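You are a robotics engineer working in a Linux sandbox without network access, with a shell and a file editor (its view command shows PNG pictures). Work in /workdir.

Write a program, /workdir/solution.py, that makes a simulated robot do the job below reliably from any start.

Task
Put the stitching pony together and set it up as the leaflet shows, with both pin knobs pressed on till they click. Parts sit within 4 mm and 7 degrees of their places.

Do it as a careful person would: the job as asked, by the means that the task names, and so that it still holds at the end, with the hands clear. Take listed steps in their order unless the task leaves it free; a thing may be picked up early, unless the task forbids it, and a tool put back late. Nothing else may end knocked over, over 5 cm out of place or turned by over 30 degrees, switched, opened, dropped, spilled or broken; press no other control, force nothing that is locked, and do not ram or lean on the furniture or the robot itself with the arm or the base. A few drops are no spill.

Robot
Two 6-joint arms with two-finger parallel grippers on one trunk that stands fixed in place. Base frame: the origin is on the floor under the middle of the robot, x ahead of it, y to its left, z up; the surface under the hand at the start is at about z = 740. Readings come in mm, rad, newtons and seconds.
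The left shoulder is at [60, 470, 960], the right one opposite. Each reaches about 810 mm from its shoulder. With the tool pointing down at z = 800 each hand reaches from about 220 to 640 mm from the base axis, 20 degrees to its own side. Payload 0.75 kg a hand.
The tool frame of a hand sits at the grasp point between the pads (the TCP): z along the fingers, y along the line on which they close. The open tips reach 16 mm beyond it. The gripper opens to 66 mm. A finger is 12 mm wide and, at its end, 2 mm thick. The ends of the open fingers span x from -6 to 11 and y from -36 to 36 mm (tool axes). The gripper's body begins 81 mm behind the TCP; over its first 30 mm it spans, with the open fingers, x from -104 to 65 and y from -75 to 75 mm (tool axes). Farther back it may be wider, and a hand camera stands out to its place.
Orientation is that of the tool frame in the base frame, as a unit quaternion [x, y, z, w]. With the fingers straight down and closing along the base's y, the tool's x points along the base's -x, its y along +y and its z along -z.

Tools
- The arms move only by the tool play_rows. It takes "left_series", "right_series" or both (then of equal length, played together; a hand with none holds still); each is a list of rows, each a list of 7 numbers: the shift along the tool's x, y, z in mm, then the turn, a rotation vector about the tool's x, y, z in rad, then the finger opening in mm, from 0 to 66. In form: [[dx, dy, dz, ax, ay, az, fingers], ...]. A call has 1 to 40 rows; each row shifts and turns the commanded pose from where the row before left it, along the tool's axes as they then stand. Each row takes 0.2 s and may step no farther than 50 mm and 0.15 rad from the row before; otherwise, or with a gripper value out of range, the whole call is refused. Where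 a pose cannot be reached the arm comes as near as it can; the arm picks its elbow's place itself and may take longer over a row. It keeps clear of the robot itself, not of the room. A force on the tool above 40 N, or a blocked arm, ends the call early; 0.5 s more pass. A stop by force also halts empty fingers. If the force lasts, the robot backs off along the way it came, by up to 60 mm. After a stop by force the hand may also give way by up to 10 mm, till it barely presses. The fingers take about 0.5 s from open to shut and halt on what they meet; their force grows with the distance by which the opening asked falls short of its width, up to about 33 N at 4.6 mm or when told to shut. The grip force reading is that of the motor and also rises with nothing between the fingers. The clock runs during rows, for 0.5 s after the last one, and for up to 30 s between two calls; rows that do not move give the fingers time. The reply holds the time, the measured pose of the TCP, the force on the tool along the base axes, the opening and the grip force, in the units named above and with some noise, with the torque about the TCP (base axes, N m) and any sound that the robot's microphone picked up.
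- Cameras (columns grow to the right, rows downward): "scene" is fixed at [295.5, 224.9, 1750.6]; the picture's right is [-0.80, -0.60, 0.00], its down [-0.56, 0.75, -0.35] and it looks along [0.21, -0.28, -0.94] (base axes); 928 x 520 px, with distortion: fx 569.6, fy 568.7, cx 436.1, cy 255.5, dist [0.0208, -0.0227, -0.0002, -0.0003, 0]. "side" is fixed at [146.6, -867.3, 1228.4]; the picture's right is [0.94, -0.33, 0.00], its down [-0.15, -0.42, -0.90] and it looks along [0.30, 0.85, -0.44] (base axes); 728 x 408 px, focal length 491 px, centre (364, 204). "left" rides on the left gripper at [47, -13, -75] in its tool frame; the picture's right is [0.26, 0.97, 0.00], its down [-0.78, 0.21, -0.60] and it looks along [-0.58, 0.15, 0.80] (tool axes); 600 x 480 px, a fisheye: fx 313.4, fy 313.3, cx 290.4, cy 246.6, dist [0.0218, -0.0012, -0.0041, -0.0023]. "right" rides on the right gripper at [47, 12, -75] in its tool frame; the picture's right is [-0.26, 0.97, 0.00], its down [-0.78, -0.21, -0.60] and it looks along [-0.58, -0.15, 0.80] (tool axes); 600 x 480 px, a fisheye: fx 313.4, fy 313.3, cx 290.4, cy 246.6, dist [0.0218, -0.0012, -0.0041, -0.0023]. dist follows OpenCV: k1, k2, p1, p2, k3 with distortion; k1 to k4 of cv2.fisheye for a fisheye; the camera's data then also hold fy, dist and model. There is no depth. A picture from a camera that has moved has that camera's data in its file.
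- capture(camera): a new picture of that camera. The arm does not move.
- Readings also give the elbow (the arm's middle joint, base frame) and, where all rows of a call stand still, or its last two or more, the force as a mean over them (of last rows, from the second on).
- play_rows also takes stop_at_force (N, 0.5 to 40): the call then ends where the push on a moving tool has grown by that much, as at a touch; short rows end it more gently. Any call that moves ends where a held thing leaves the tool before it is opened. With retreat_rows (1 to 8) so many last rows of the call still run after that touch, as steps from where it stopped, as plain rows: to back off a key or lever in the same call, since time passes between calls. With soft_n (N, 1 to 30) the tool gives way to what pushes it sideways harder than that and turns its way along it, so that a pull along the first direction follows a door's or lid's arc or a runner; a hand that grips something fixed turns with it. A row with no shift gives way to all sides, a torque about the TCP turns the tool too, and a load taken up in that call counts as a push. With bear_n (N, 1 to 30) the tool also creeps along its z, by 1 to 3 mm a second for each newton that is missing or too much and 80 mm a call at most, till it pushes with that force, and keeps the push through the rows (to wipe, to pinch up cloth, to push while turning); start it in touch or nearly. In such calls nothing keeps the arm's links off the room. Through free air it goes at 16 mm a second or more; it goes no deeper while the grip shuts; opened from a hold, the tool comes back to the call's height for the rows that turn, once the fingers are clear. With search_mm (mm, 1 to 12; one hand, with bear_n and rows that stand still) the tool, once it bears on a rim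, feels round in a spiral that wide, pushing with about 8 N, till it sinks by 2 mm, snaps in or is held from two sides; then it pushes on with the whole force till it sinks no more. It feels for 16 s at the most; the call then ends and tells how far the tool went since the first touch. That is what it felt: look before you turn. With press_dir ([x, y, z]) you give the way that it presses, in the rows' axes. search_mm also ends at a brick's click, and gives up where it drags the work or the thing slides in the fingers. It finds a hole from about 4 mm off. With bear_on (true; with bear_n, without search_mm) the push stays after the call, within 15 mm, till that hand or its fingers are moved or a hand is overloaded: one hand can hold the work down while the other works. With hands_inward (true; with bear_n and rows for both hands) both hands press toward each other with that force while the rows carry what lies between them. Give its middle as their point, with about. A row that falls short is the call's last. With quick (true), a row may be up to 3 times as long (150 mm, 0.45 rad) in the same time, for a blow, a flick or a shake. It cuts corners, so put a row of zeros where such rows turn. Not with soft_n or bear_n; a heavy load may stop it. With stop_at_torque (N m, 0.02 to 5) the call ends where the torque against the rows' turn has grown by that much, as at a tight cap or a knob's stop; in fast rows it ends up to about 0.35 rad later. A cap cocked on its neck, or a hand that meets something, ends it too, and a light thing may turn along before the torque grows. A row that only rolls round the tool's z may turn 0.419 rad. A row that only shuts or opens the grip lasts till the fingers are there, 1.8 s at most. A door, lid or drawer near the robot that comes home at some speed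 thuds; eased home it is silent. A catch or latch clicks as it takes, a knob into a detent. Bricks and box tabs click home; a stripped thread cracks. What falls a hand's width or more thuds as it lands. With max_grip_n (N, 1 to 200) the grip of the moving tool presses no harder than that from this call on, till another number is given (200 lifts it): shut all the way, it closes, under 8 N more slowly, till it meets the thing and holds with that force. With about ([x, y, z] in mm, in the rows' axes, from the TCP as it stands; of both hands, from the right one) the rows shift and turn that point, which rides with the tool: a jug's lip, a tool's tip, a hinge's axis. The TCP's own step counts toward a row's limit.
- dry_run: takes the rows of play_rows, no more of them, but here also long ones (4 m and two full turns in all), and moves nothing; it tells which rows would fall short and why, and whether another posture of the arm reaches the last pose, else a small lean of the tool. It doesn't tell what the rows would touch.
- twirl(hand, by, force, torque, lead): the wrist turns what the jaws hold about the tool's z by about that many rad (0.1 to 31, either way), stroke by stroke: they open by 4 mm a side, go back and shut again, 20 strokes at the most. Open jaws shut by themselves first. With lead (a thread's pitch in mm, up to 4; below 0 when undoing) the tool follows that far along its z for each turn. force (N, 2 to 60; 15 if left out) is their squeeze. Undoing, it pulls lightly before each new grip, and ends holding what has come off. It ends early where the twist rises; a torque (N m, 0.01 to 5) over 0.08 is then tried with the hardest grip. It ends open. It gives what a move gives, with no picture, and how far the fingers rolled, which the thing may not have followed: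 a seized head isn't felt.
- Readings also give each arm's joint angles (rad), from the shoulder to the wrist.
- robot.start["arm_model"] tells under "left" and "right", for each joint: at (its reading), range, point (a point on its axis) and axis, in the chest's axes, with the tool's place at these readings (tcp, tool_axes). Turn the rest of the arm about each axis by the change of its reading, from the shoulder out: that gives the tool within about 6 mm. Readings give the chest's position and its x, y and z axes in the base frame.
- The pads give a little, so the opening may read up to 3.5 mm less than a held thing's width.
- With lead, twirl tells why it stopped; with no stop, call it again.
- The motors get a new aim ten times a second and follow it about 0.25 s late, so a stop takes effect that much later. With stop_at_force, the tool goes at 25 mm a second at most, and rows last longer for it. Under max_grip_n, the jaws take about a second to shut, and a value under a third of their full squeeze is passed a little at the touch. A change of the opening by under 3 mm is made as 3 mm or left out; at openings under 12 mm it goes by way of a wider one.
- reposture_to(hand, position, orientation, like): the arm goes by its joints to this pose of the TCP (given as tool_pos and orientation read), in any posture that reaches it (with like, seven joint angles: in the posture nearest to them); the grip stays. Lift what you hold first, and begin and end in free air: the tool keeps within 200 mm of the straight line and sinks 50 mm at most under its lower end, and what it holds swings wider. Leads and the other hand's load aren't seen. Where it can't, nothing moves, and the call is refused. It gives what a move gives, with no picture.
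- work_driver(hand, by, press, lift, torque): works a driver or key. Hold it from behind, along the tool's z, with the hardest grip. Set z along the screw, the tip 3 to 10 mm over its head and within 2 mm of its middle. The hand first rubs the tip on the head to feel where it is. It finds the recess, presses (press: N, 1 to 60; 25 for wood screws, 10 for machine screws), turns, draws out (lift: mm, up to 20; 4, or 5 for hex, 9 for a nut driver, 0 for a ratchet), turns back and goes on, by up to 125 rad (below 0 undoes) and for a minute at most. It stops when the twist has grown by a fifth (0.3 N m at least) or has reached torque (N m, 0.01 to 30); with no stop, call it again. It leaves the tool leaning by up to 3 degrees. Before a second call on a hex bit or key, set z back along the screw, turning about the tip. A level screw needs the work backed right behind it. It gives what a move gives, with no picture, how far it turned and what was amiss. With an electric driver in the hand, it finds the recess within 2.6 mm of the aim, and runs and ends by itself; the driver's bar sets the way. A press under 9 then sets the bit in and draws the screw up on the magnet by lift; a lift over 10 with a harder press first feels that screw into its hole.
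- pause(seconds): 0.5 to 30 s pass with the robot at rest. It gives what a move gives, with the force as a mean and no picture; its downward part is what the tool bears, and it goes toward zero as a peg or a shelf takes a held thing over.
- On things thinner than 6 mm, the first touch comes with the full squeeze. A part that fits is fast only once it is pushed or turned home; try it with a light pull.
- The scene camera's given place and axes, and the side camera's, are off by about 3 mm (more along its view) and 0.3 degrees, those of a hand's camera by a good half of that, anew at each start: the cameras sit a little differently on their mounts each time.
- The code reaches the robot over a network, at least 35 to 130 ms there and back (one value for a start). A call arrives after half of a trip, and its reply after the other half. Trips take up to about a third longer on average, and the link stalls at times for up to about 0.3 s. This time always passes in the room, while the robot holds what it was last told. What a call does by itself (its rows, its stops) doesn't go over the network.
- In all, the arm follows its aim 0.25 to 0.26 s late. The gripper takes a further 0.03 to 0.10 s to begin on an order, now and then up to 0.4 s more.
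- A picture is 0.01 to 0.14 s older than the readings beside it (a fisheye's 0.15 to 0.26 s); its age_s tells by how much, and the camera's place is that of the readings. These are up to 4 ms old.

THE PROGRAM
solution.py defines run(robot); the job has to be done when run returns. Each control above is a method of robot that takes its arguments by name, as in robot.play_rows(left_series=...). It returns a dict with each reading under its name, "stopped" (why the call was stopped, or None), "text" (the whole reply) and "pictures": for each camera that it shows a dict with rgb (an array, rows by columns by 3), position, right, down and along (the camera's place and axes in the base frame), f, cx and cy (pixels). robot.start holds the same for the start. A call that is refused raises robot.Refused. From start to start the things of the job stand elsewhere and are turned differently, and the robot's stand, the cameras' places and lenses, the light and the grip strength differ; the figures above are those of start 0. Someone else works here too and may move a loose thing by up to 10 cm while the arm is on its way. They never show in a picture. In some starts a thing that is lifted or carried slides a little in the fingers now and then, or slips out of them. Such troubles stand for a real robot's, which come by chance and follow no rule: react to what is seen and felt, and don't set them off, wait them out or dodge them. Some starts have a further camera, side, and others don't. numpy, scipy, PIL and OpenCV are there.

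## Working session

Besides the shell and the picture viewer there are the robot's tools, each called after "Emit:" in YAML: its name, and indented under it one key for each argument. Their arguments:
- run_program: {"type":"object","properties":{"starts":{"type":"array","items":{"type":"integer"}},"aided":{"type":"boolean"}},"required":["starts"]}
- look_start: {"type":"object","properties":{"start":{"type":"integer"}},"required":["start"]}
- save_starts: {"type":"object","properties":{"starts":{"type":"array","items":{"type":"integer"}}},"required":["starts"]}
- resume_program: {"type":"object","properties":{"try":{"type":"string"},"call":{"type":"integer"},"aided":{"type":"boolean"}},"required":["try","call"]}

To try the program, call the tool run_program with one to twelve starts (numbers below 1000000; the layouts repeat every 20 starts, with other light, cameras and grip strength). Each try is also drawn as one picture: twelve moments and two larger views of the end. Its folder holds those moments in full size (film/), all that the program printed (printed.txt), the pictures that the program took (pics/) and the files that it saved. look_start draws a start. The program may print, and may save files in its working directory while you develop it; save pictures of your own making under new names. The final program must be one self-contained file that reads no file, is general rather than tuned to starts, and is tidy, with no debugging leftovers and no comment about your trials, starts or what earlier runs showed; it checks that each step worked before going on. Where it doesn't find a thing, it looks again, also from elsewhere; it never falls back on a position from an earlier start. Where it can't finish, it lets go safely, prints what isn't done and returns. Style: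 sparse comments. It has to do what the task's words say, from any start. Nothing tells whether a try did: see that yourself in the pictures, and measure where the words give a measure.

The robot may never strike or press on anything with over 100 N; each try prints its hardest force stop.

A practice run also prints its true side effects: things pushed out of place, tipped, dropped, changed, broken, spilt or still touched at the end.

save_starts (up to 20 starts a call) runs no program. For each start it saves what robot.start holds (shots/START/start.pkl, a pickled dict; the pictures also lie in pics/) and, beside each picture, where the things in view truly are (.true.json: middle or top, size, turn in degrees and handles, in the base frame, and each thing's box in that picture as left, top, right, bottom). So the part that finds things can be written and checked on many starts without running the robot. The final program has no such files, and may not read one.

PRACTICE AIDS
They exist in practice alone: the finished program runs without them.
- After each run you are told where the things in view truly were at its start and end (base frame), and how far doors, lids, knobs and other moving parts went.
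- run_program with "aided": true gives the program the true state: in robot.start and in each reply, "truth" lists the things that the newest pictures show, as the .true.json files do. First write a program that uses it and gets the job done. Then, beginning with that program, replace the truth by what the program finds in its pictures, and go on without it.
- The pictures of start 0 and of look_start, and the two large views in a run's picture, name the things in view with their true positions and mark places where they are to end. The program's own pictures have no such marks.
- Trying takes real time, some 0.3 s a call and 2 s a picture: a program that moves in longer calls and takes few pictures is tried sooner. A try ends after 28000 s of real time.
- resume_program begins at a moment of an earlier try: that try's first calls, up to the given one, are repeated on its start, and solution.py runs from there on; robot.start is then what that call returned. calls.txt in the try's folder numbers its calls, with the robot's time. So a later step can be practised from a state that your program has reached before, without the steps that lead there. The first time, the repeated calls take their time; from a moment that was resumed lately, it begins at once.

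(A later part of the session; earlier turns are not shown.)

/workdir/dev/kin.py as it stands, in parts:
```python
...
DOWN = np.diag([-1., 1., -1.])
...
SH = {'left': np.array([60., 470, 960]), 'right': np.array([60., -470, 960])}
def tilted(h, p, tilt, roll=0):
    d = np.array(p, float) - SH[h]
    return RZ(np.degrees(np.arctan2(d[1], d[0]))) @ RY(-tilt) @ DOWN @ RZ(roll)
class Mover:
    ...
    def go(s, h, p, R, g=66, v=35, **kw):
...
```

Emit:
run_program:
  starts: [8]

```text
start 8: the program ran to its end; ended at 32 s after 33 calls; force stops 0; side effects: none; picture: runs/004_start8/film.png
truly, at the start (base frame, mm): stitching pony base middle [485.0, 5.0, 761.0], turned -90.0 degrees; spacer block middle [317.0, 230.0, 781.0], turned -42.0 degrees; pony jaw middle [609.0, 139.0, 758.0], turned 92.0 degrees; leather jaw cover middle [392.0, 14.0, 751.0], turned -1.0 degrees; pony jaw middle [510.0, 330.0, 758.0], turned -90.0 degrees; leather jaw cover middle [681.0, -269.0, 751.0], turned -110.0 degrees; draw bar middle [297.0, -153.0, 747.0], turned -112.0 degrees; leather washer middle [387.0, -60.0, 757.0], turned 21.0 degrees; wedge middle [634.0, -93.0, 768.0], turned -40.0 degrees; reel pin middle [303.0, 133.0, 785.0], turned -87.0 degrees; thread reel middle [526.0, -251.0, 764.0], turned -174.0 degrees; reel pin middle [306.0, 87.0, 785.0], turned -87.0 degrees; thread reel middle [403.0, -283.0, 764.0], turned -154.0 degrees; needle case middle [584.0, -8.0, 771.0], turned 163.0 degrees; beeswax block middle [529.0, -327.0, 752.0], turned -172.0 degrees; pin knob middle [607.0, -165.0, 749.0], turned 135.0 degrees
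truly, at the end (base frame, mm): stitching pony base middle [485.0, 5.0, 761.0], turned -90.0 degrees; spacer block middle [317.0, 230.0, 781.0], turned -42.0 degrees; pony jaw middle [609.0, 139.0, 758.0], turned 92.0 degrees; leather jaw cover middle [392.0, 14.0, 751.0], turned -1.0 degrees; pony jaw middle [510.0, 330.0, 758.0], turned -90.0 degrees; leather jaw cover middle [681.0, -269.0, 751.0], turned -110.0 degrees; draw bar middle [297.0, -153.0, 747.0], turned -112.0 degrees; leather washer middle [387.0, -60.0, 757.0], turned 21.0 degrees; wedge middle [634.0, -93.0, 768.0], turned -40.0 degrees; reel pin middle [303.0, 133.0, 785.0], turned -87.0 degrees; thread reel middle [526.0, -251.0, 764.0], turned -174.0 degrees; reel pin middle [306.0, 87.0, 785.0], turned -87.0 degrees; thread reel middle [403.0, -283.0, 764.0], turned -154.0 degrees; needle case middle [584.0, -8.0, 771.0], turned 163.0 degrees; beeswax block middle [529.0, -327.0, 752.0], turned -172.0 degrees; pin knob middle [607.0, -165.0, 749.0], turned 135.0 degrees
 -2.5  0.8] [-0.6  0.2 -0. ] F [-8.9, 4.3, -0.3] None q [0.578, 0.897, 0.0, 0.894, 0.012, 0.845, 0.515]
cap left 0.73 ['stopped', 'text', 'taken', 'pictures']
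left [577.   5. 920.] err [ -4.9  -0.2 -23.6] [1.5 2.  0.1] F [1.5, -2.3, -3.2] None q [0.738, 0.867, 0.0, 0.908, -0.002, 0.651, 0.667]
cap left 0.75 ['stopped', 'text', 'taken', 'pictures']
left [562.  18. 860.] err [-2.2 -2.9  2.4] [-0.5  0.1 -0. ] F [-7.3, 6.6, 1.0] None q [0.737, 0.908, 0.0, 0.897, 0.009, 0.749, 0.658]
cap left 0.87 ['stopped', 'text', 'taken', 'pictures']
left [ 443.  149. 1000.] err [ 0.6 -2.9 -7.2] [-0.2  0.5  0.3] F [5.6, -4.9, -0.1] None q [0.7, 0.278, 0.0, 1.466, 0.005, 1.054, 0.005]
left [ 300.  470. 1050.] err [ 1.3 -1.5 -3.5] [-1.3 -0.1 -0.2] F [4.3, 1.1, 1.3] None q [-0.012, -0.389, 0.0, 2.007, 0.023, 1.524, -0.017]
right [ 443. -149. 1000.] err [-3.1 -2.7 -1.1] [-0.5  0.2 -0.3] F [-4.4, -4.1, -0.7] None q [0.7, 0.255, 0.0, 1.478, -0.007, 1.068, 0.009]
right [ 656. -153.  920.] err [-3.4 -0.8 -2.4] [-0.4  0.8 -0. ] F [-9.0, -4.9, -0.7] None q [0.49, 0.81, 0.0, 0.908, 0.0, 0.805, 0.44]
cap right 0.83 ['stopped', 'text', 'taken', 'pictures']
right [ 638. -163.  860.] err [-0.2  0.4  0.5] [-0.2  0.1 -0. ] F [-9.5, -5.8, 0.1] None q [0.49, 0.899, 0.0, 0.876, -0.003, 0.908, 0.443]
cap right 1.08 ['stopped', 'text', 'taken', 'pictures']
right [621. -77. 920.] err [ -3.1  -1.2 -21.8] [-1.7  2.1 -0.2] F [1.5, 1.5, -2.5] None q [0.614, 0.857, 0.0, 0.899, -0.007, 0.735, 0.555]
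cap right 0.9 ['stopped', 'text', 'taken', 'pictures']
right [605. -89. 860.] err [0.1 0.5 0.9] [-0.1 -0.2 -0.1] F [-8.4, -6.1, -0.2] None q [0.613, 0.902, 0.0, 0.888, -0.005, 0.826, 0.553]
cap right 0.81 ['stopped', 'text', 'taken', 'pictures']
right [577.  -5. 920.] err [ -3.   -1.9 -24.2] [-1.9  1.8  0. ] F [1.7, 2.7, -3.2] None q [0.735, 0.871, 0.0, 0.904, -0.005, 0.653, 0.663]
cap right 0.82 ['stopped', 'text', 'taken', 'pictures']
right [562. -18. 860.] err [-0.4 -0.1 -1. ] [-0.2 -0.   0.1] F [-8.8, -7.9, -0.5] None q [0.735, 0.913, 0.0, 0.895, -0.005, 0.752, 0.661]
cap right 1.07 ['stopped', 'text', 'taken', 'pictures']
right [ 443. -149. 1000.] err [ 1.8  2.1 -7.4] [-0.3  0.3 -0.4] F [5.5, 5.1, -0.1] None q [0.702, 0.281, 0.0, 1.461, -0.007, 1.059, 0.01]
right [ 300. -470. 1050.] err [ 2.4  1.3 -1.1] [ 0.7 -0.6  0.1] F [4.7, 0.1, 3.0] None q [-0.005, -0.391, 0.0, 2.0, 0.014, 1.524, -0.009]
cap scene 0.87 ['stopped', 'text', 'taken', 'pictures']
cap side 0.48 ['stopped', 'text', 'taken', 'pictures']
```

```bash
cd /workdir; ls runs/004_start8 runs/004_start8/pics; cat runs/004_start8/calls.txt | head -8; python3 - <<'E'
import cv2,numpy as np,glob
fs=[f for f in sorted(glob.glob('runs/004_start8/pics/*.png')) if ('left' in f or 'right' in f) and '000' not in f]
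ims=[cv2.imread(f)[::-1,::-1] for f in fs]
print(fs)
cv2.imwrite('v/a.png',np.vstack([np.hstack(ims[i:i+3]) for i in range(0,12,3)]))
E
```

```text
runs/004_start8:
calls.txt
film
film.png
pics
printed.txt
solution.py

runs/004_start8/pics:
000_left.json
000_left.png
000_right.json
000_right.png
000_scene.json
000_scene.png
000_side.json
000_side.png
005_left.json
005_left.png
007_left.json
007_left.png
009_left.json
009_left.png
011_left.json
011_left.png
013_left.json
013_left.png
016_left.json
016_left.png
022_right.json
022_right.png
025_right.json
025_right.png
027_right.json
027_right.png
029_right.json
029_right.png
031_right.json
031_right.png
034_right.json
034_right.png
037_scene.json
037_scene.png
038_side.json
038_side.png
1 1.8 s play_rows
2 3.8 s play_rows
3 5.7 s play_rows
4 5.8 s capture
5 6.8 s play_rows
6 6.8 s capture
7 8.2 s play_rows
8 8.2 s capture
['runs/004_start8/pics/005_left.png', 'runs/004_start8/pics/007_left.png', 'runs/004_start8/pics/009_left.png', 'runs/004_start8/pics/011_left.png', 'runs/004_start8/pics/013_left.png', 'runs/004_start8/pics/016_left.png', 'runs/004_start8/pics/022_right.png', 'runs/004_start8/pics/025_right.png', 'runs/004_start8/pics/027_right.png', 'runs/004_start8/pics/029_right.png', 'runs/004_start8/pics/031_right.png', 'runs/004_start8/pics/034_right.png']
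```

View /workdir/v/a.png

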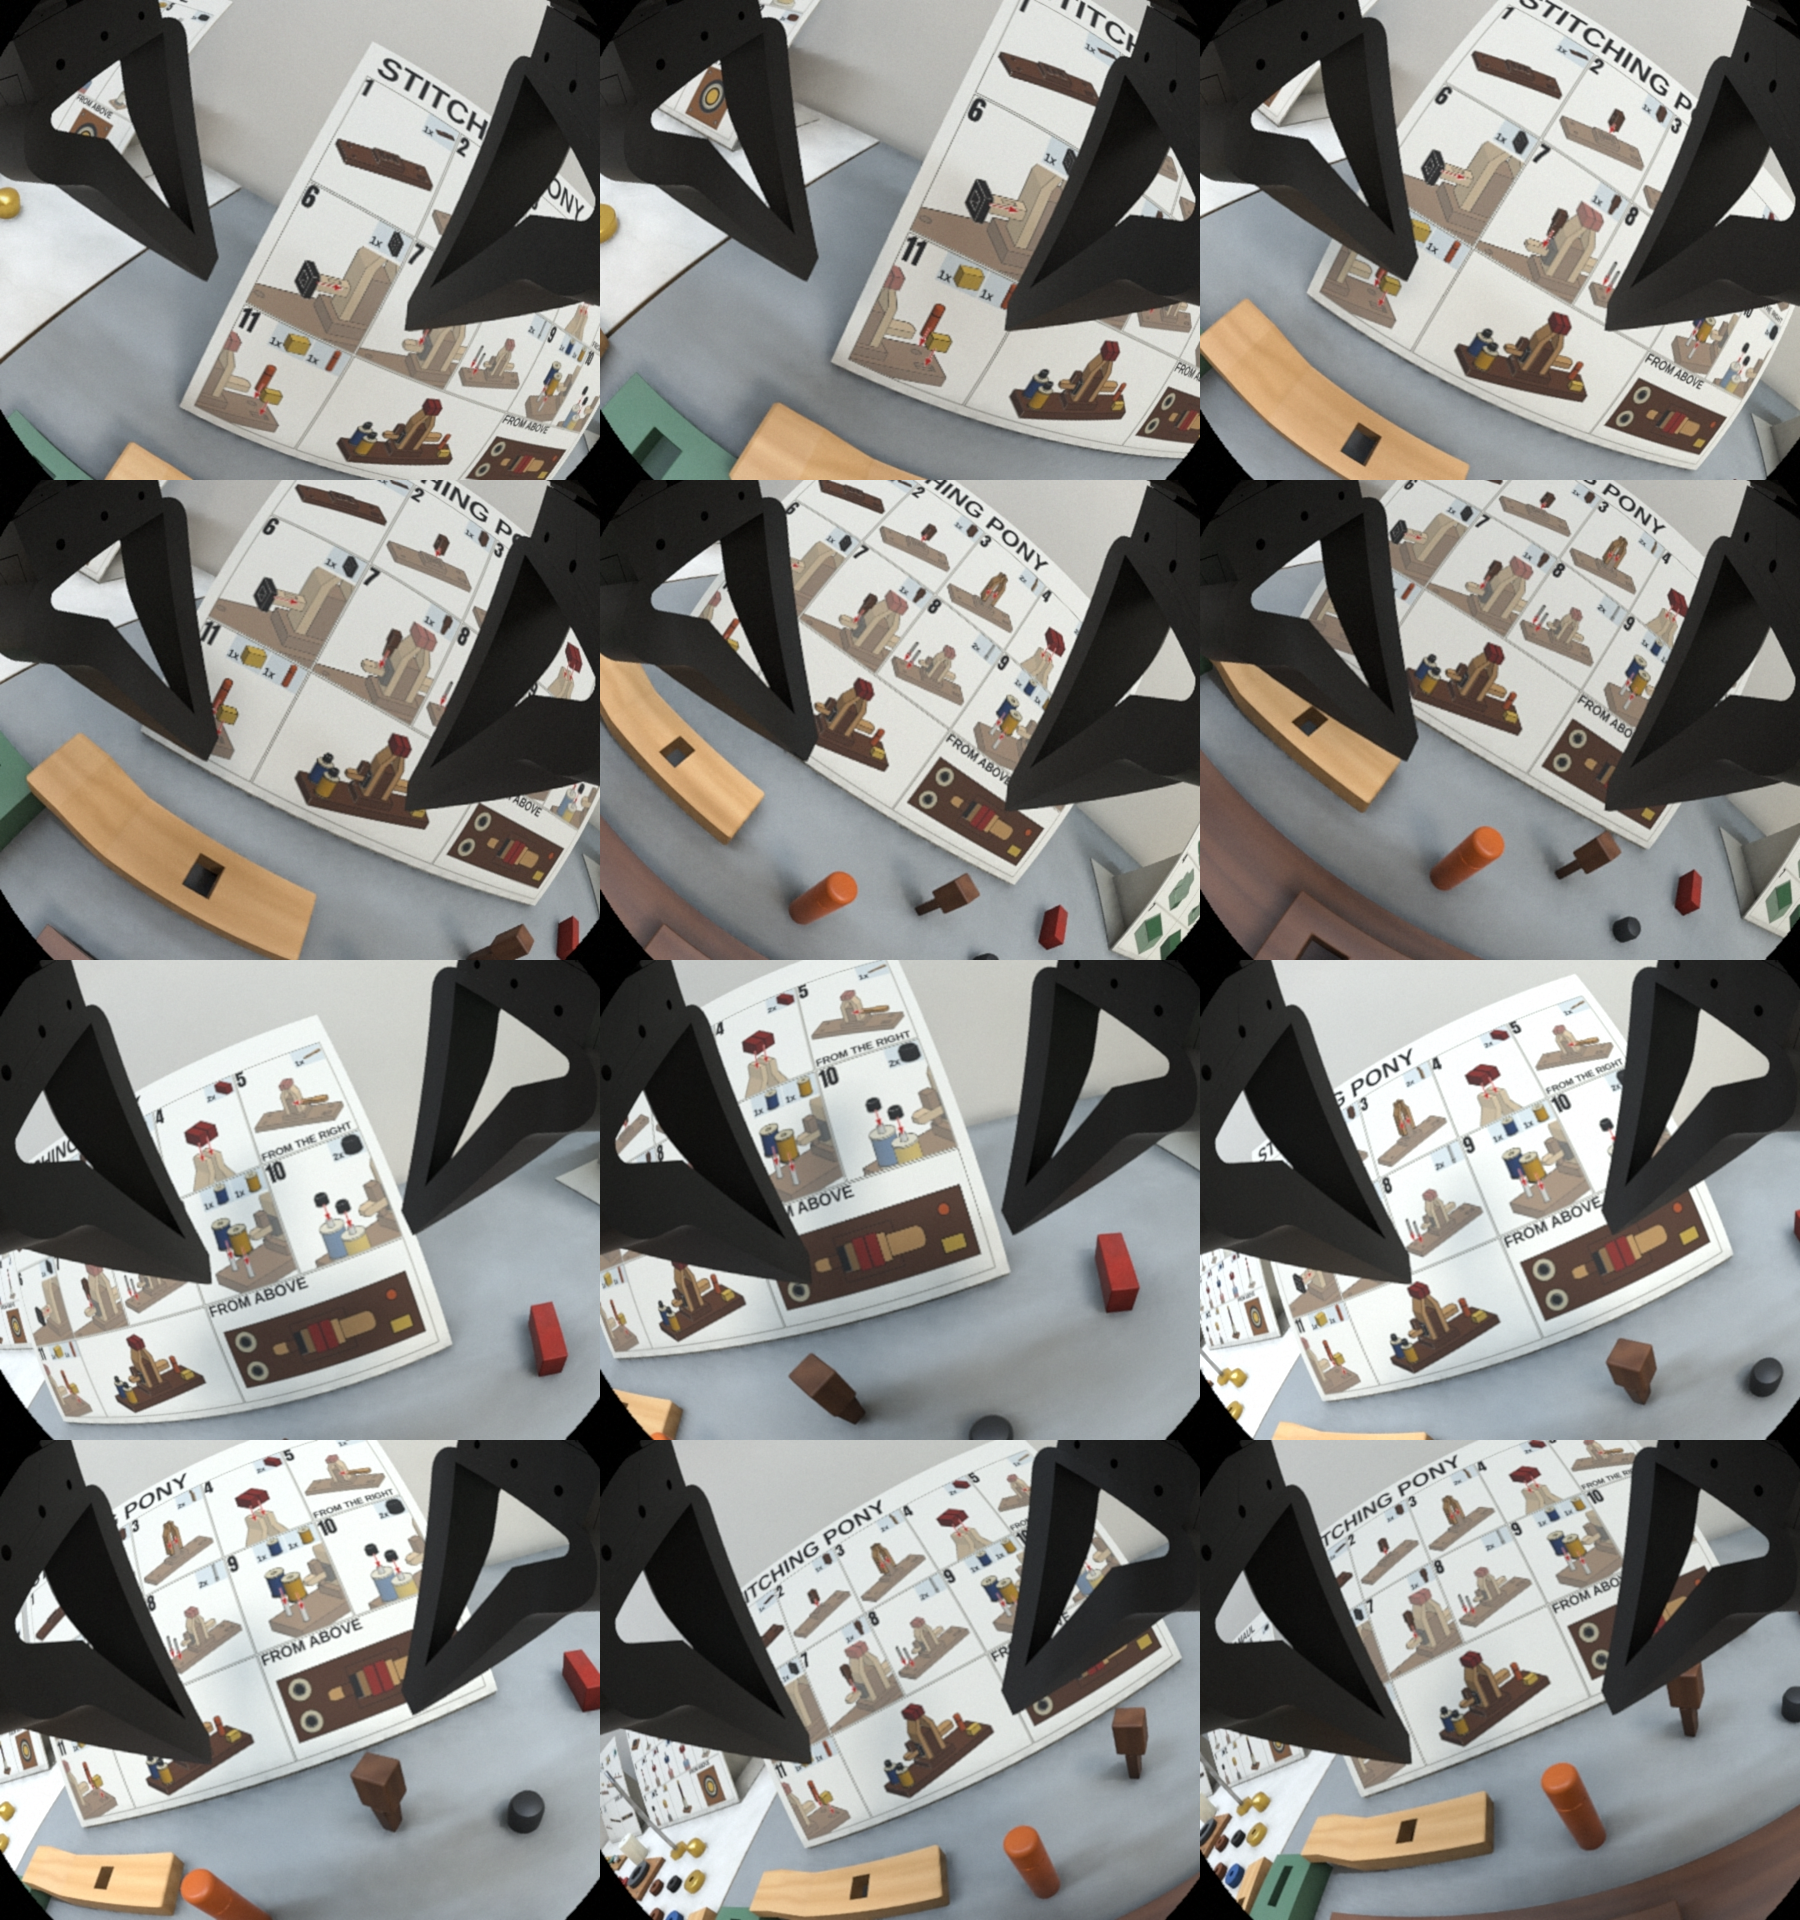

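```bash
cd /workdir; python3 - <<'E'
import cv2,numpy as np,glob
def g(n,x0,y0,x1,y1):
    im=cv2.imread(f'runs/004_start8/pics/{n}.png')[::-1,::-1][y0:y1,x0:x1]
    return cv2.resize(im,(600,600),interpolation=cv2.INTER_CUBIC)
L=[g('007_left',400,315,570,470+10),g('007_left',310,130,470,290),g('011_left',330,90,460,220),
g('025_right',170,190,400,360),g('025_right',130,40,330,240),g('029_right',250,80,420,230)]
cv2.imwrite('v/a.png',np.vstack([np.hstack(L[:3]),np.hstack(L[3:])]))
E
```

```text
(no output)
```

View /workdir/v/a.png

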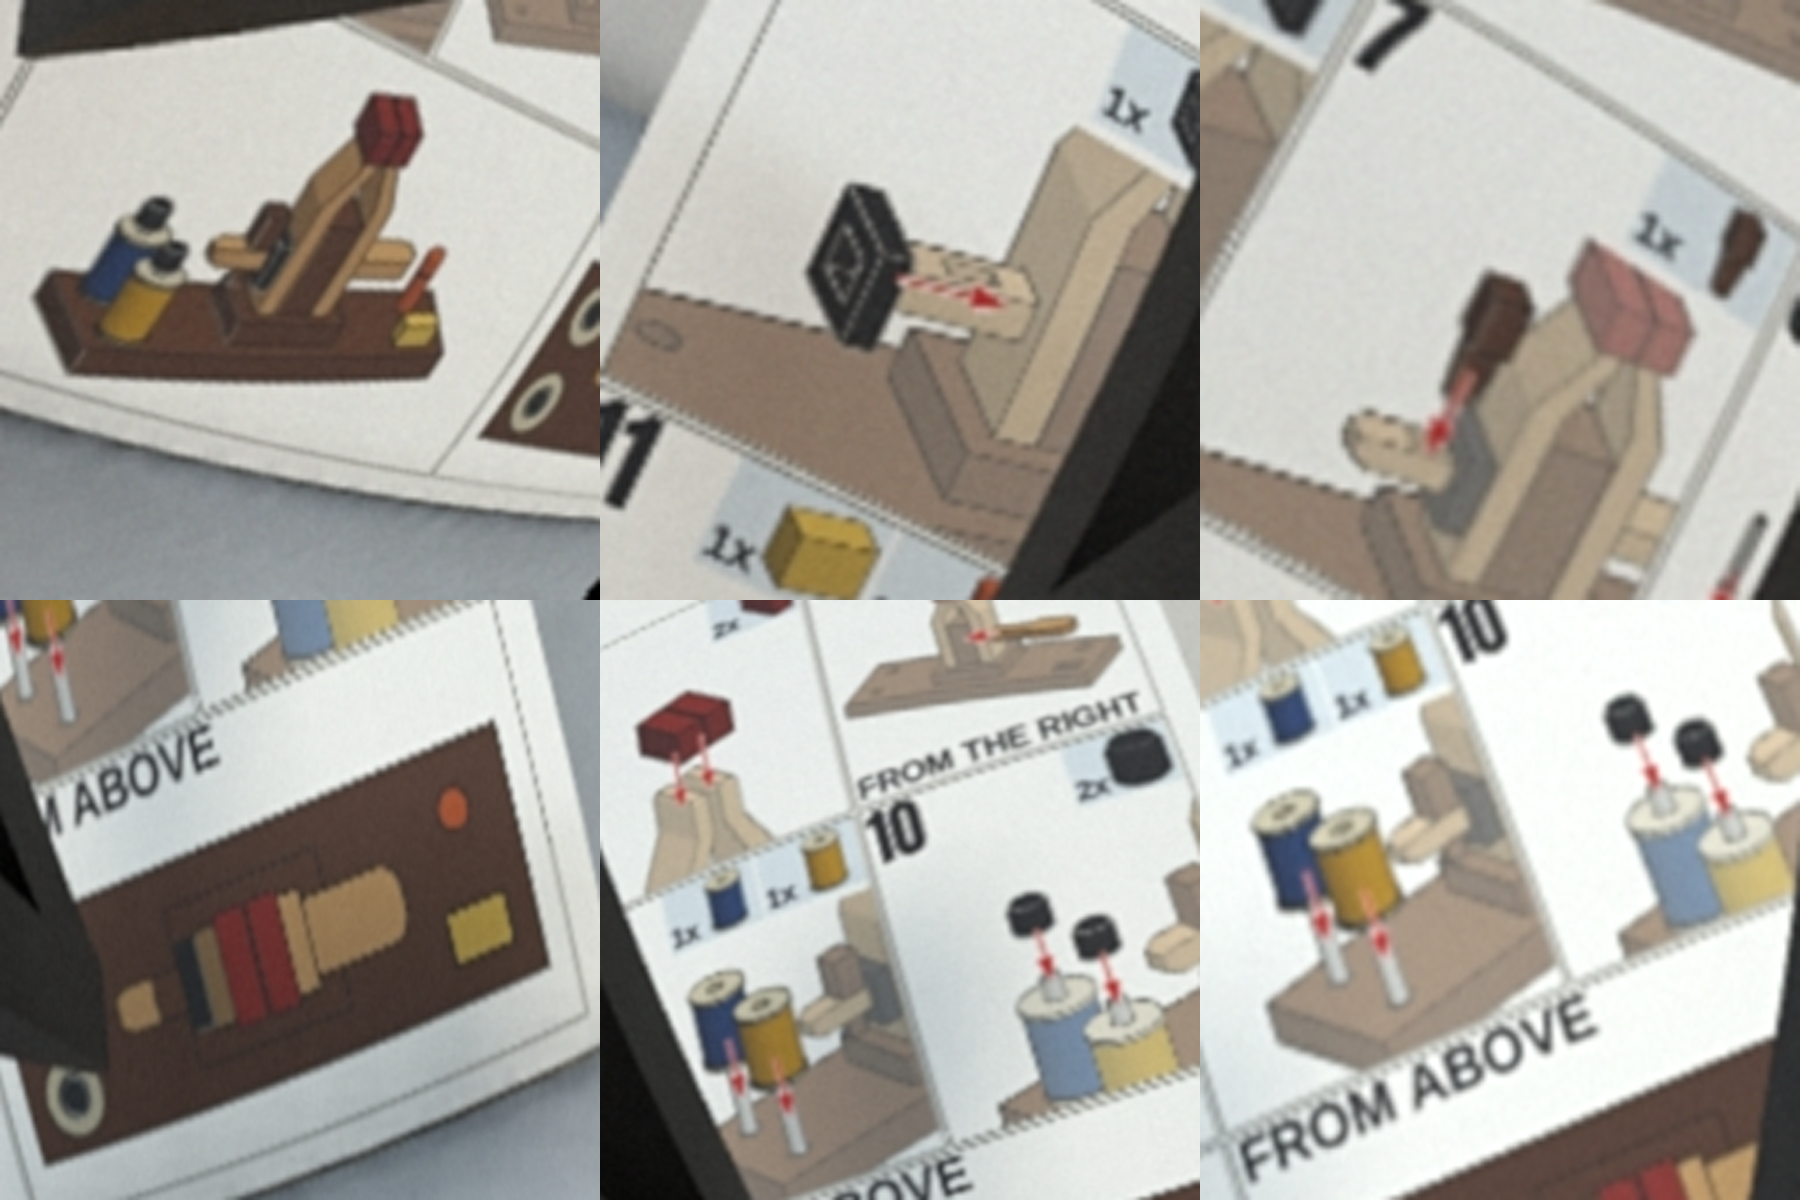

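```bash
cd /workdir
cat >> dev/kin.py <<'E'
def rz(a): c, s = np.cos(a), np.sin(a); return np.array([[c, -s, 0], [s, c, 0], [0, 0, 1.]])
def ry(a): c, s = np.cos(a), np.sin(a); return np.array([[c, 0, s], [0, 1., 0], [-s, 0, c]])
LU = np.hypot(60, 300); AU = np.arctan2(60, 300); LF = 300.; LT = 199.7
def canon(h, q):
    s = -1 if h == 'left' else 1
    return np.array([s*q[0], q[1], q[3], s*q[4], q[5], s*q[6]])
def fk(h, a):
    R1 = rz(a[0]); E = SH[h] + R1 @ ry(a[1]) @ [60, 0, 300]
    R3 = R1 @ ry(a[1] + a[2]); W = E + R3[:, 2]*LF
    R = R3 @ rz(a[3]) @ ry(a[4]) @ rz(a[5])
    return W + R[:, 2]*LT, R, E
def ik(h, p, R, flip=False):
    W = p - R[:, 2]*LT - SH[h]
    a0 = np.arctan2(W[1], W[0]); r = np.hypot(W[0], W[1]); d = np.hypot(r, W[2])
    b = np.arccos(np.clip((d*d - LU*LU - LF*LF)/(2*LU*LF), -1, 1))
    a1 = np.arctan2(r, W[2]) - np.arctan2(LF*np.sin(b), LU + LF*np.cos(b)) - AU
    a2 = b + AU
    M = (rz(a0) @ ry(a1 + a2)).T @ R
    s = -1 if flip else 1
    return np.array([a0, a1, a2, np.arctan2(s*M[1, 2], s*M[0, 2]), s*np.arccos(np.clip(M[2, 2], -1, 1)), np.arctan2(s*M[2, 1], -s*M[2, 0])])
E
python3 - <<'E'
import sys,pickle; sys.path.insert(0,'/workdir/dev')
from kin import *
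np.set_printoptions(suppress=True,precision=4)
for s in range(0,20,4):
    d=pickle.load(open(f'shots/{s}/start.pkl','rb'))
    for h in('left','right'):
        m=d['arm_model'][h]; a=canon(h,m['at']); p,R,E=fk(h,a)
        print((p-[0,0,960]-m['tcp']).round(2),(E-[0,0,960]-m['point'][3]).round(2),(p-d[h+'_tool_pos']).round(2),ik(h,np.array(d[h+'_tool_pos']),Rot.from_quat(d[h+'_orientation']).as_matrix())-a)
E
cat > solution.py <<'E'
import sys, time, pickle
sys.path.insert(0, '/workdir/dev')
from kin import *
def run(robot):
    M = Mover(robot); log = []
    h = 'right'
    def goq(a, n=None, tag='', **kw):
        p, R, _ = fk(h, a)
        rows = M.rows(h, p, R, 66)
        if n: rows += [[0,0,0,0,0,0,66]]*n
        r = robot.play_rows(right_series=rows, **kw); M.cmd[h] = (p, R)
        log.append((tag, a.copy(), {k: v for k, v in r.items() if k != 'pictures'}))
    M.go('left', [300, 470, 1050], DOWN)
    for pi, (p, tilt) in enumerate((([520, -130, 900], 30), ([330, -300, 880], 0))):
        a0 = ik(h, np.array(p, float), tilted(h, p, tilt, 20))
        goq(a0, tag=(pi, 'start'))
        for j in range(6):
            st = 0.008
            for k in [1,2,3,4,5,6,7,6,5,4,3,2,1,0,-1,-2,-3,-4,-5,-6,-7,-4,0] if pi == 0 else [6,7,4,2,0,-2,-6,-7,0]:
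                a = a0.copy(); a[j] += k*st
                goq(a, tag=(pi, j))
        for k in range(3):
            goq(a0, n=10, tag=(pi, 'wait'))
    pickle.dump(log, open('log.pkl', 'wb'))
E
```

```text
[ 0.11 -0.35 -0.17] [ 0.21 -0.33 -0.24] [-0.09 -0.45 -0.37] [ 0.0001 -0.003   0.004   0.0013 -0.0026 -0.    ]
[0.3  0.3  0.08] [0.34 0.28 0.03] [0.1  0.1  0.18] [-0.     -0.0012  0.0021  0.     -0.0019 -0.0007]
[ 0.17 -0.37 -0.01] [ 0.24 -0.32 -0.09] [ 0.17 -0.47 -0.11] [ 0.0002 -0.0024  0.003   0.0003 -0.0018  0.0006]
[ 0.28  0.31 -0.04] [ 0.3   0.22 -0.06] [ 0.38  0.31 -0.04] [-0.0001 -0.0019  0.0026  0.0002 -0.0011  0.    ]
[ 0.09 -0.31 -0.17] [ 0.22 -0.36 -0.14] [-0.01 -0.11 -0.07] [ 0.0004  0.0005 -0.001  -0.0006  0.0016 -0.0005]
[0.32 0.18 0.  ] [ 0.43  0.19 -0.11] [ 0.32  0.28 -0.2 ] [ 0.0001 -0.0018  0.0018 -0.001  -0.0005 -0.0001]
[ 0.2  -0.3  -0.16] [ 0.17 -0.3  -0.17] [ 0.2  -0.4  -0.16] [-0.0003 -0.0034  0.0053  0.0011 -0.0035 -0.0009]
[ 0.26  0.33 -0.01] [ 0.32  0.29 -0.  ] [ 0.26  0.13 -0.01] [ 0.0012 -0.001   0.0013 -0.002  -0.0003  0.0004]
[ 0.17 -0.37 -0.1 ] [ 0.31 -0.37 -0.14] [ 0.17 -0.47 -0.1 ] [-0.0001 -0.0017  0.0021  0.0011 -0.0005  0.0003]
[0.13 0.36 0.01] [ 0.26  0.33 -0.06] [0.23 0.36 0.31] [ 0.0007 -0.0031  0.0053 -0.0014 -0.0042  0.0011]
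```

Emit:
run_program:
  starts: [8]

```text
start 8: the program ran to its end; ended at 173 s after 201 calls; force stops 0; side effects: none; picture: runs/005_start8/film.png
truly, at the start (base frame, mm): stitching pony base middle [485.0, 5.0, 761.0], turned -90.0 degrees; spacer block middle [317.0, 230.0, 781.0], turned -42.0 degrees; pony jaw middle [609.0, 139.0, 758.0], turned 92.0 degrees; leather jaw cover middle [392.0, 14.0, 751.0], turned -1.0 degrees; pony jaw middle [510.0, 330.0, 758.0], turned -90.0 degrees; leather jaw cover middle [681.0, -269.0, 751.0], turned -110.0 degrees; draw bar middle [297.0, -153.0, 747.0], turned -112.0 degrees; leather washer middle [387.0, -60.0, 757.0], turned 21.0 degrees; wedge middle [634.0, -93.0, 768.0], turned -40.0 degrees; reel pin middle [303.0, 133.0, 785.0], turned -87.0 degrees; thread reel middle [526.0, -251.0, 764.0], turned -174.0 degrees; reel pin middle [306.0, 87.0, 785.0], turned -87.0 degrees; thread reel middle [403.0, -283.0, 764.0], turned -154.0 degrees; needle case middle [584.0, -8.0, 771.0], turned 163.0 degrees; beeswax block middle [529.0, -327.0, 752.0], turned -172.0 degrees; pin knob middle [607.0, -165.0, 749.0], turned 135.0 degrees
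truly, at the end (base frame, mm): stitching pony base middle [485.0, 5.0, 761.0], turned -90.0 degrees; spacer block middle [317.0, 230.0, 781.0], turned -42.0 degrees; pony jaw middle [609.0, 139.0, 758.0], turned 92.0 degrees; leather jaw cover middle [392.0, 14.0, 751.0], turned -1.0 degrees; pony jaw middle [510.0, 330.0, 758.0], turned -90.0 degrees; leather jaw cover middle [681.0, -269.0, 751.0], turned -110.0 degrees; draw bar middle [297.0, -153.0, 747.0], turned -112.0 degrees; leather washer middle [387.0, -60.0, 757.0], turned 21.0 degrees; wedge middle [634.0, -93.0, 768.0], turned -40.0 degrees; reel pin middle [303.0, 133.0, 785.0], turned -87.0 degrees; thread reel middle [526.0, -251.0, 764.0], turned -174.0 degrees; reel pin middle [306.0, 87.0, 785.0], turned -87.0 degrees; thread reel middle [403.0, -283.0, 764.0], turned -154.0 degrees; needle case middle [584.0, -8.0, 771.0], turned 163.0 degrees; beeswax block middle [529.0, -327.0, 752.0], turned -172.0 degrees; pin knob middle [607.0, -165.0, 749.0], turned 135.0 degrees
left [ 300.  470. 1050.] err [ 1.4  0.2 -1.9] [-0.7  0.1  0. ] F [5.1, -0.3, 1.9] None q [-0.01, -0.386, 0.0, 2.0, 0.012, 1.531, -0.012]
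```

```bash
cd /workdir; sed -i 's/np.hypot(60, 300); AU = np.arctan2(60, 300)/np.hypot(59.55, 300); AU = np.arctan2(59.55, 300)/; s/\[60, 0, 300\]/[59.55, 0, 300]/' dev/kin.py; python3 - <<'E'
import sys,pickle; sys.path.insert(0,'/workdir/dev')
from kin import *
np.set_printoptions(suppress=True,precision=1,linewidth=200)
L=pickle.load(open('runs/005_start8/log.pkl','rb'))
h='right'
last=None
for tag,a,r in L:
    q=canon(h,r['right_joint angles'])
    if tag[1] in('start','wait'):
        if tag[1]=='start': a0=a
        print('\n',tag,(q-a)*1000,r['t'],r['right_contact_force'],end=''); continue
    j=tag[1]
    if tag!=last: print('\n',tag,end=' ')
    last=tag
    print(f'{(a[j]-a0[j])*1000:.0f}:{(q[j]-a0[j])*1000:.0f}',end=' ')
print()
for tag,a,r in L[24:48]: print((canon(h,r['right_joint angles'])-a)*1000, r['right_tool_pos'],r['right_contact_force'],r['right_wrist_torque'])
print(L[-1][2]['text'])
E
```

```text
 (0, 'start') [-1.5 -3.4  1.6 -5.  15.9  6.9] 5.2 [-4.5, -3.6, 0.9]
 (0, 0) 8:5 16:17 24:24 32:30 40:40 48:44 56:54 48:51 40:40 32:31 24:24 16:16 8:11 0:2 -8:-9 -16:-17 -24:-19 -32:-33 -40:-38 -48:-47 -56:-58 -32:-35 0:2 
 (0, 1) 8:6 16:13 24:23 32:27 40:41 48:48 56:56 48:56 40:56 32:56 24:55 16:46 8:37 0:30 -8:20 -16:14 -24:7 -32:-3 -40:-10 -48:-19 -56:-24 -32:-24 0:2 
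 (0, 2) 8:-0 16:2 24:9 32:23 40:24 48:40 56:44 48:44 40:40 32:35 24:24 16:14 8:5 0:-5 -8:-10 -16:-17 -24:-26 -32:-35 -40:-42 -48:-45 -56:-59 -32:-45 0:-12 
 (0, 3) 8:-2 16:9 24:12 32:23 40:33 48:35 56:44 48:45 40:37 32:30 24:17 16:14 8:2 0:2 -8:-21 -16:-19 -24:-21 -32:-31 -40:-35 -48:-52 -56:-51 -32:-47 0:-5 
 (0, 4) 8:6 16:11 24:23 32:27 40:37 48:48 56:55 48:53 40:49 32:48 24:28 16:20 8:16 0:11 -8:-1 -16:-8 -24:-12 -32:-33 -40:-34 -48:-36 -56:-50 -32:-26 0:-3 
 (0, 5) 8:14 16:12 24:18 32:25 40:33 48:44 56:52 48:54 40:49 32:45 24:26 16:26 8:9 0:9 -8:5 -16:-14 -24:-14 -32:-17 -40:-35 -48:-35 -56:-52 -32:-33 0:-2 
 (0, 'wait') [ 0.5  8.6 -3.4 -3.  -1.1 -0.1] 115.4 [0.0, 0.0, -0.2]
 (0, 'wait') [ 0.5  8.6 -3.4 -3.  -1.1 -0.1] 118.2 [0.1, -1.1, 0.1]
 (0, 'wait') [ 0.5  8.6 -3.4 -3.  -1.1 -0.1] 121.0 [-0.3, 0.2, -0.7]
 (1, 'start') [  0.1  16.7  -9.6   0.  -11.7   1.9] 123.1 [5.0, 3.7, -2.2]
 (1, 0) 48:45 56:52 32:35 16:19 0:3 -16:-12 -48:-45 -56:-51 0:-2 
 (1, 1) 48:44 56:53 32:48 16:34 0:20 -16:1 -48:-34 -56:-41 0:-4 
 (1, 2) 48:38 56:47 32:38 16:23 0:7 -16:-10 -48:-38 -56:-47 0:-9 
 (1, 3) 48:42 56:51 32:33 16:19 0:2 -16:-16 -48:-42 -56:-54 0:-7 
 (1, 4) 48:41 56:46 32:32 16:14 0:-3 -16:-20 -48:-43 -56:-61 0:-13 
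 (1, 5) 48:38 56:51 32:38 16:18 0:-2 -16:-17 -48:-44 -56:-54 0:-9 
 (1, 'wait') [-1.9  2.7 -2.6  0.  -6.7 -9.1] 167.9 [-1.6, -0.5, -0.2]
 (1, 'wait') [-1.9  2.7 -2.6  0.  -6.7 -9.1] 170.7 [-0.7, -0.3, 0.5]
 (1, 'wait') [-1.9  2.7 -2.6  0.  -6.7 -9.1] 173.4 [-0.9, -0.3, -0.9]
[ 2.5 -2.4 -5.4 -9.   7.9 11.9] [519.7, -130.4, 898.1] [-3.1, -1.8, 1.2] [-0.07, 0.16, -0.01]
[ 2.5 -3.4 -5.4 -7.   5.9  8.9] [519.4, -130.1, 894.4] [-1.7, -1.8, 1.2] [0.0, -0.11, 0.02]
[  2.5  -1.4  -5.4 -10.    3.9  10.9] [519.5, -130.9, 889.6] [-3.8, -2.9, 0.6] [0.08, -0.07, -0.03]
[ 2.5 -5.4 -5.4 -9.   1.9 10.9] [519.7, -130.6, 887.8] [-0.3, 0.7, 2.9] [-0.16, 0.08, 0.05]
[ 2.5  0.6 -5.4 -9.   3.9 10.9] [518.6, -131.5, 879.1] [-4.0, -3.3, 0.9] [0.1, -0.14, -0.01]
[ 2.5 -0.4 -5.4 -9.   3.9 10.9] [518.2, -131.8, 875.5] [-3.7, -2.5, 0.7] [-0.02, 0.0, 0.0]
[  2.5  -0.4  -5.4 -12.    5.9  13.9] [517.6, -132.7, 870.0] [-3.9, -3.6, 1.2] [0.15, -0.11, 0.0]
[ 0.5  7.6 -5.4 -2.   7.9 -3.1] [516.6, -131.9, 869.6] [-2.2, -1.7, 0.5] [0.0, -0.13, 0.03]
[ 0.5 15.6 -7.4 -7.   8.9  8.9] [516.8, -132.7, 869.6] [-1.6, -0.4, -2.2] [0.11, -0.11, -0.02]
[ 0.5 23.6 -7.4 -7.   8.9 10.9] [516.9, -132.7, 869.8] [2.6, 2.4, -2.7] [-0.05, 0.0, 0.02]
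[ 0.5 30.6 -7.4 -7.   8.9  1.9] [517.0, -132.4, 871.4] [2.1, 3.0, -3.6] [-0.01, -0.01, -0.01]
[ 0.5 29.6 -7.4 -3.   8.9 -0.1] [517.5, -131.8, 876.6] [3.4, 2.4, -4.0] [0.02, -0.09, 0.04]
[ 0.5 28.6 -7.4  0.   8.9 -2.1] [517.6, -130.8, 880.9] [3.7, 2.4, -3.3] [-0.05, -0.03, 0.02]
[ 0.5 29.6 -7.4 -2.  12.9 -3.1] [517.9, -131.2, 884.6] [0.8, 0.2, -4.3] [0.15, -0.14, -0.02]
[ 0.5 27.6 -7.4 -2.   7.9  3.9] [519.3, -130.0, 891.0] [5.6, 4.0, -2.4] [-0.05, 0.17, -0.03]
[ 0.5 29.6 -7.4 -5.   5.9  3.9] [520.1, -130.2, 894.6] [2.5, 1.6, -2.8] [0.18, -0.09, -0.02]
[ 0.5 30.6 -7.4 -9.   8.9  3.9] [520.3, -130.4, 898.3] [2.6, 2.3, -3.9] [0.13, -0.1, -0.03]
[ 0.5 28.6 -7.4 -3.   8.9  1.9] [520.6, -129.6, 904.3] [3.8, 3.0, -3.0] [0.0, -0.07, 0.01]
[ 0.5 29.6 -7.4 -9.   8.9  4.9] [521.0, -129.6, 908.3] [2.8, 2.3, -2.6] [0.15, -0.07, 0.0]
[ 0.5 28.6 -7.4 -5.   5.9  3.9] [521.4, -129.0, 913.7] [5.6, 3.8, -1.5] [-0.11, 0.02, 0.0]
[ 0.5 31.6 -7.4 -9.   7.9  6.9] [521.9, -129.5, 916.6] [3.0, 0.4, -3.4] [0.15, -0.1, 0.02]
[ 0.5  7.6 -7.4 -5.   3.9  4.9] [522.0, -128.6, 917.2] [-0.1, -0.4, -0.2] [0.0, -0.12, 0.0]
[ 0.5  1.6 -7.4 -3.   5.9  3.9] [520.8, -129.1, 901.8] [-4.3, -2.0, 0.5] [0.15, -0.09, -0.02]
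[ 0.5  1.6 -8.4 -3.  -3.1  1.9] [519.9, -130.0, 899.6] [0.7, 1.5, 1.9] [-0.06, 0.17, -0.04]
t: 173.4
left_tool_pos: [298.4, 470.6, 1048.3]
left_orientation: [-0.001, 1.0, -0.009, 0.002]
left_contact_force: [0.4, -0.6, -0.7]
left_mean force: [-0.09, -0.05, -0.02]
left_wrist_torque: [0.0, 0.0, 0.0]
left_gripper_width: 65.9
left_grasp_force: 0.0
left_joint angles: [-0.017, -0.4, 0.0, 2.009, 0.017, 1.531, -0.016]
left_elbow: [-1.9, 469.1, 1259.0]
right_tool_pos: [331.6, -299.5, 879.9]
right_orientation: [-0.11, 0.994, 0.001, 0.003]
right_contact_force: [-0.9, -0.3, -0.9]
right_mean force: [-0.77, -0.28, 0.08]
right_wrist_torque: [-0.03, -0.07, 0.03]
right_gripper_width: 65.9
right_grasp_force: 0.0
right_joint angles: [0.56, 0.058, 0.0, 2.142, 0.0, 0.935, 0.34]
right_elbow: [124.9, -429.0, 1256.1]
right joints allow a turn about the tool's z of: [2.618, -3.316]
chest position: [0.1, 0.0, 960.1]
chest axes: [[1.0, 0.0, 0.0], [0.0, 1.0, 0.0], [0.0, 0.0, 1.0]]
```

```bash
cd /workdir; cat > solution.py <<'E'
import sys, time, pickle
sys.path.insert(0, '/workdir/dev')
from kin import *
np.set_printoptions(suppress=True,precision=1,linewidth=200)
def run(robot):
    M = Mover(robot); log = []
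    h = 'right'
    def goq(a, n=0, tag='', pz=False, **kw):
        p, R, _ = fk(h, a)
        rows = M.rows(h, p, R, 66)
        if n: rows += [[0,0,0,0,0,0,66]]*n
        r = robot.play_rows(right_series=rows, **kw); M.cmd[h] = (p, R)
        out = [r]
        if pz:
            out += [robot.pause(seconds=0.5), robot.pause(seconds=0.5)]
        log.append((tag, a.copy(), [{k: v for k, v in r.items() if k != 'pictures'} for r in out]))
    p = [520, -130, 900]
    a0 = ik(h, np.array(p, float), tilted(h, p, 30, 20))
    goq(a0, tag='start', pz=True)
    for j in (0, 4):
        for k in [1,2,3,4,5,6,5,4,3,2,1,0]:
            a = a0.copy(); a[j] += k*0.004
            goq(a, tag=('pz', j), pz=True)
    for j in (0, 4):
        for k in [1,2,3,4,5,6,5,4,3,2,1,0]:
            a = a0.copy(); a[j] += k*0.004
            goq(a, n=3, tag=('n3', j))
    pickle.dump(log, open('log.pkl', 'wb'))
E
```

```text
(no output)
```

Emit:
run_program:
  starts: [8]

```text
start 8: the program ran to its end; ended at 107 s after 99 calls; force stops 0; side effects: none; picture: runs/006_start8/film.png
truly, at the start (base frame, mm): stitching pony base middle [485.0, 5.0, 761.0], turned -90.0 degrees; spacer block middle [317.0, 230.0, 781.0], turned -42.0 degrees; pony jaw middle [609.0, 139.0, 758.0], turned 92.0 degrees; leather jaw cover middle [392.0, 14.0, 751.0], turned -1.0 degrees; pony jaw middle [510.0, 330.0, 758.0], turned -90.0 degrees; leather jaw cover middle [681.0, -269.0, 751.0], turned -110.0 degrees; draw bar middle [297.0, -153.0, 747.0], turned -112.0 degrees; leather washer middle [387.0, -60.0, 757.0], turned 21.0 degrees; wedge middle [634.0, -93.0, 768.0], turned -40.0 degrees; reel pin middle [303.0, 133.0, 785.0], turned -87.0 degrees; thread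 reel middle [526.0, -251.0, 764.0], turned -174.0 degrees; reel pin middle [306.0, 87.0, 785.0], turned -87.0 degrees; thread reel middle [403.0, -283.0, 764.0], turned -154.0 degrees; needle case middle [584.0, -8.0, 771.0], turned 163.0 degrees; beeswax block middle [529.0, -327.0, 752.0], turned -172.0 degrees; pin knob middle [607.0, -165.0, 749.0], turned 135.0 degrees
truly, at the end (base frame, mm): stitching pony base middle [485.0, 5.0, 761.0], turned -90.0 degrees; spacer block middle [317.0, 230.0, 781.0], turned -42.0 degrees; pony jaw middle [609.0, 139.0, 758.0], turned 92.0 degrees; leather jaw cover middle [392.0, 14.0, 751.0], turned -1.0 degrees; pony jaw middle [510.0, 330.0, 758.0], turned -90.0 degrees; leather jaw cover middle [681.0, -269.0, 751.0], turned -110.0 degrees; draw bar middle [297.0, -153.0, 747.0], turned -112.0 degrees; leather washer middle [387.0, -60.0, 757.0], turned 21.0 degrees; wedge middle [634.0, -93.0, 768.0], turned -40.0 degrees; reel pin middle [303.0, 133.0, 785.0], turned -87.0 degrees; thread reel middle [526.0, -251.0, 764.0], turned -174.0 degrees; reel pin middle [306.0, 87.0, 785.0], turned -87.0 degrees; thread reel middle [403.0, -283.0, 764.0], turned -154.0 degrees; needle case middle [584.0, -8.0, 771.0], turned 163.0 degrees; beeswax block middle [529.0, -327.0, 752.0], turned -172.0 degrees; pin knob middle [607.0, -165.0, 749.0], turned 135.0 degrees
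```

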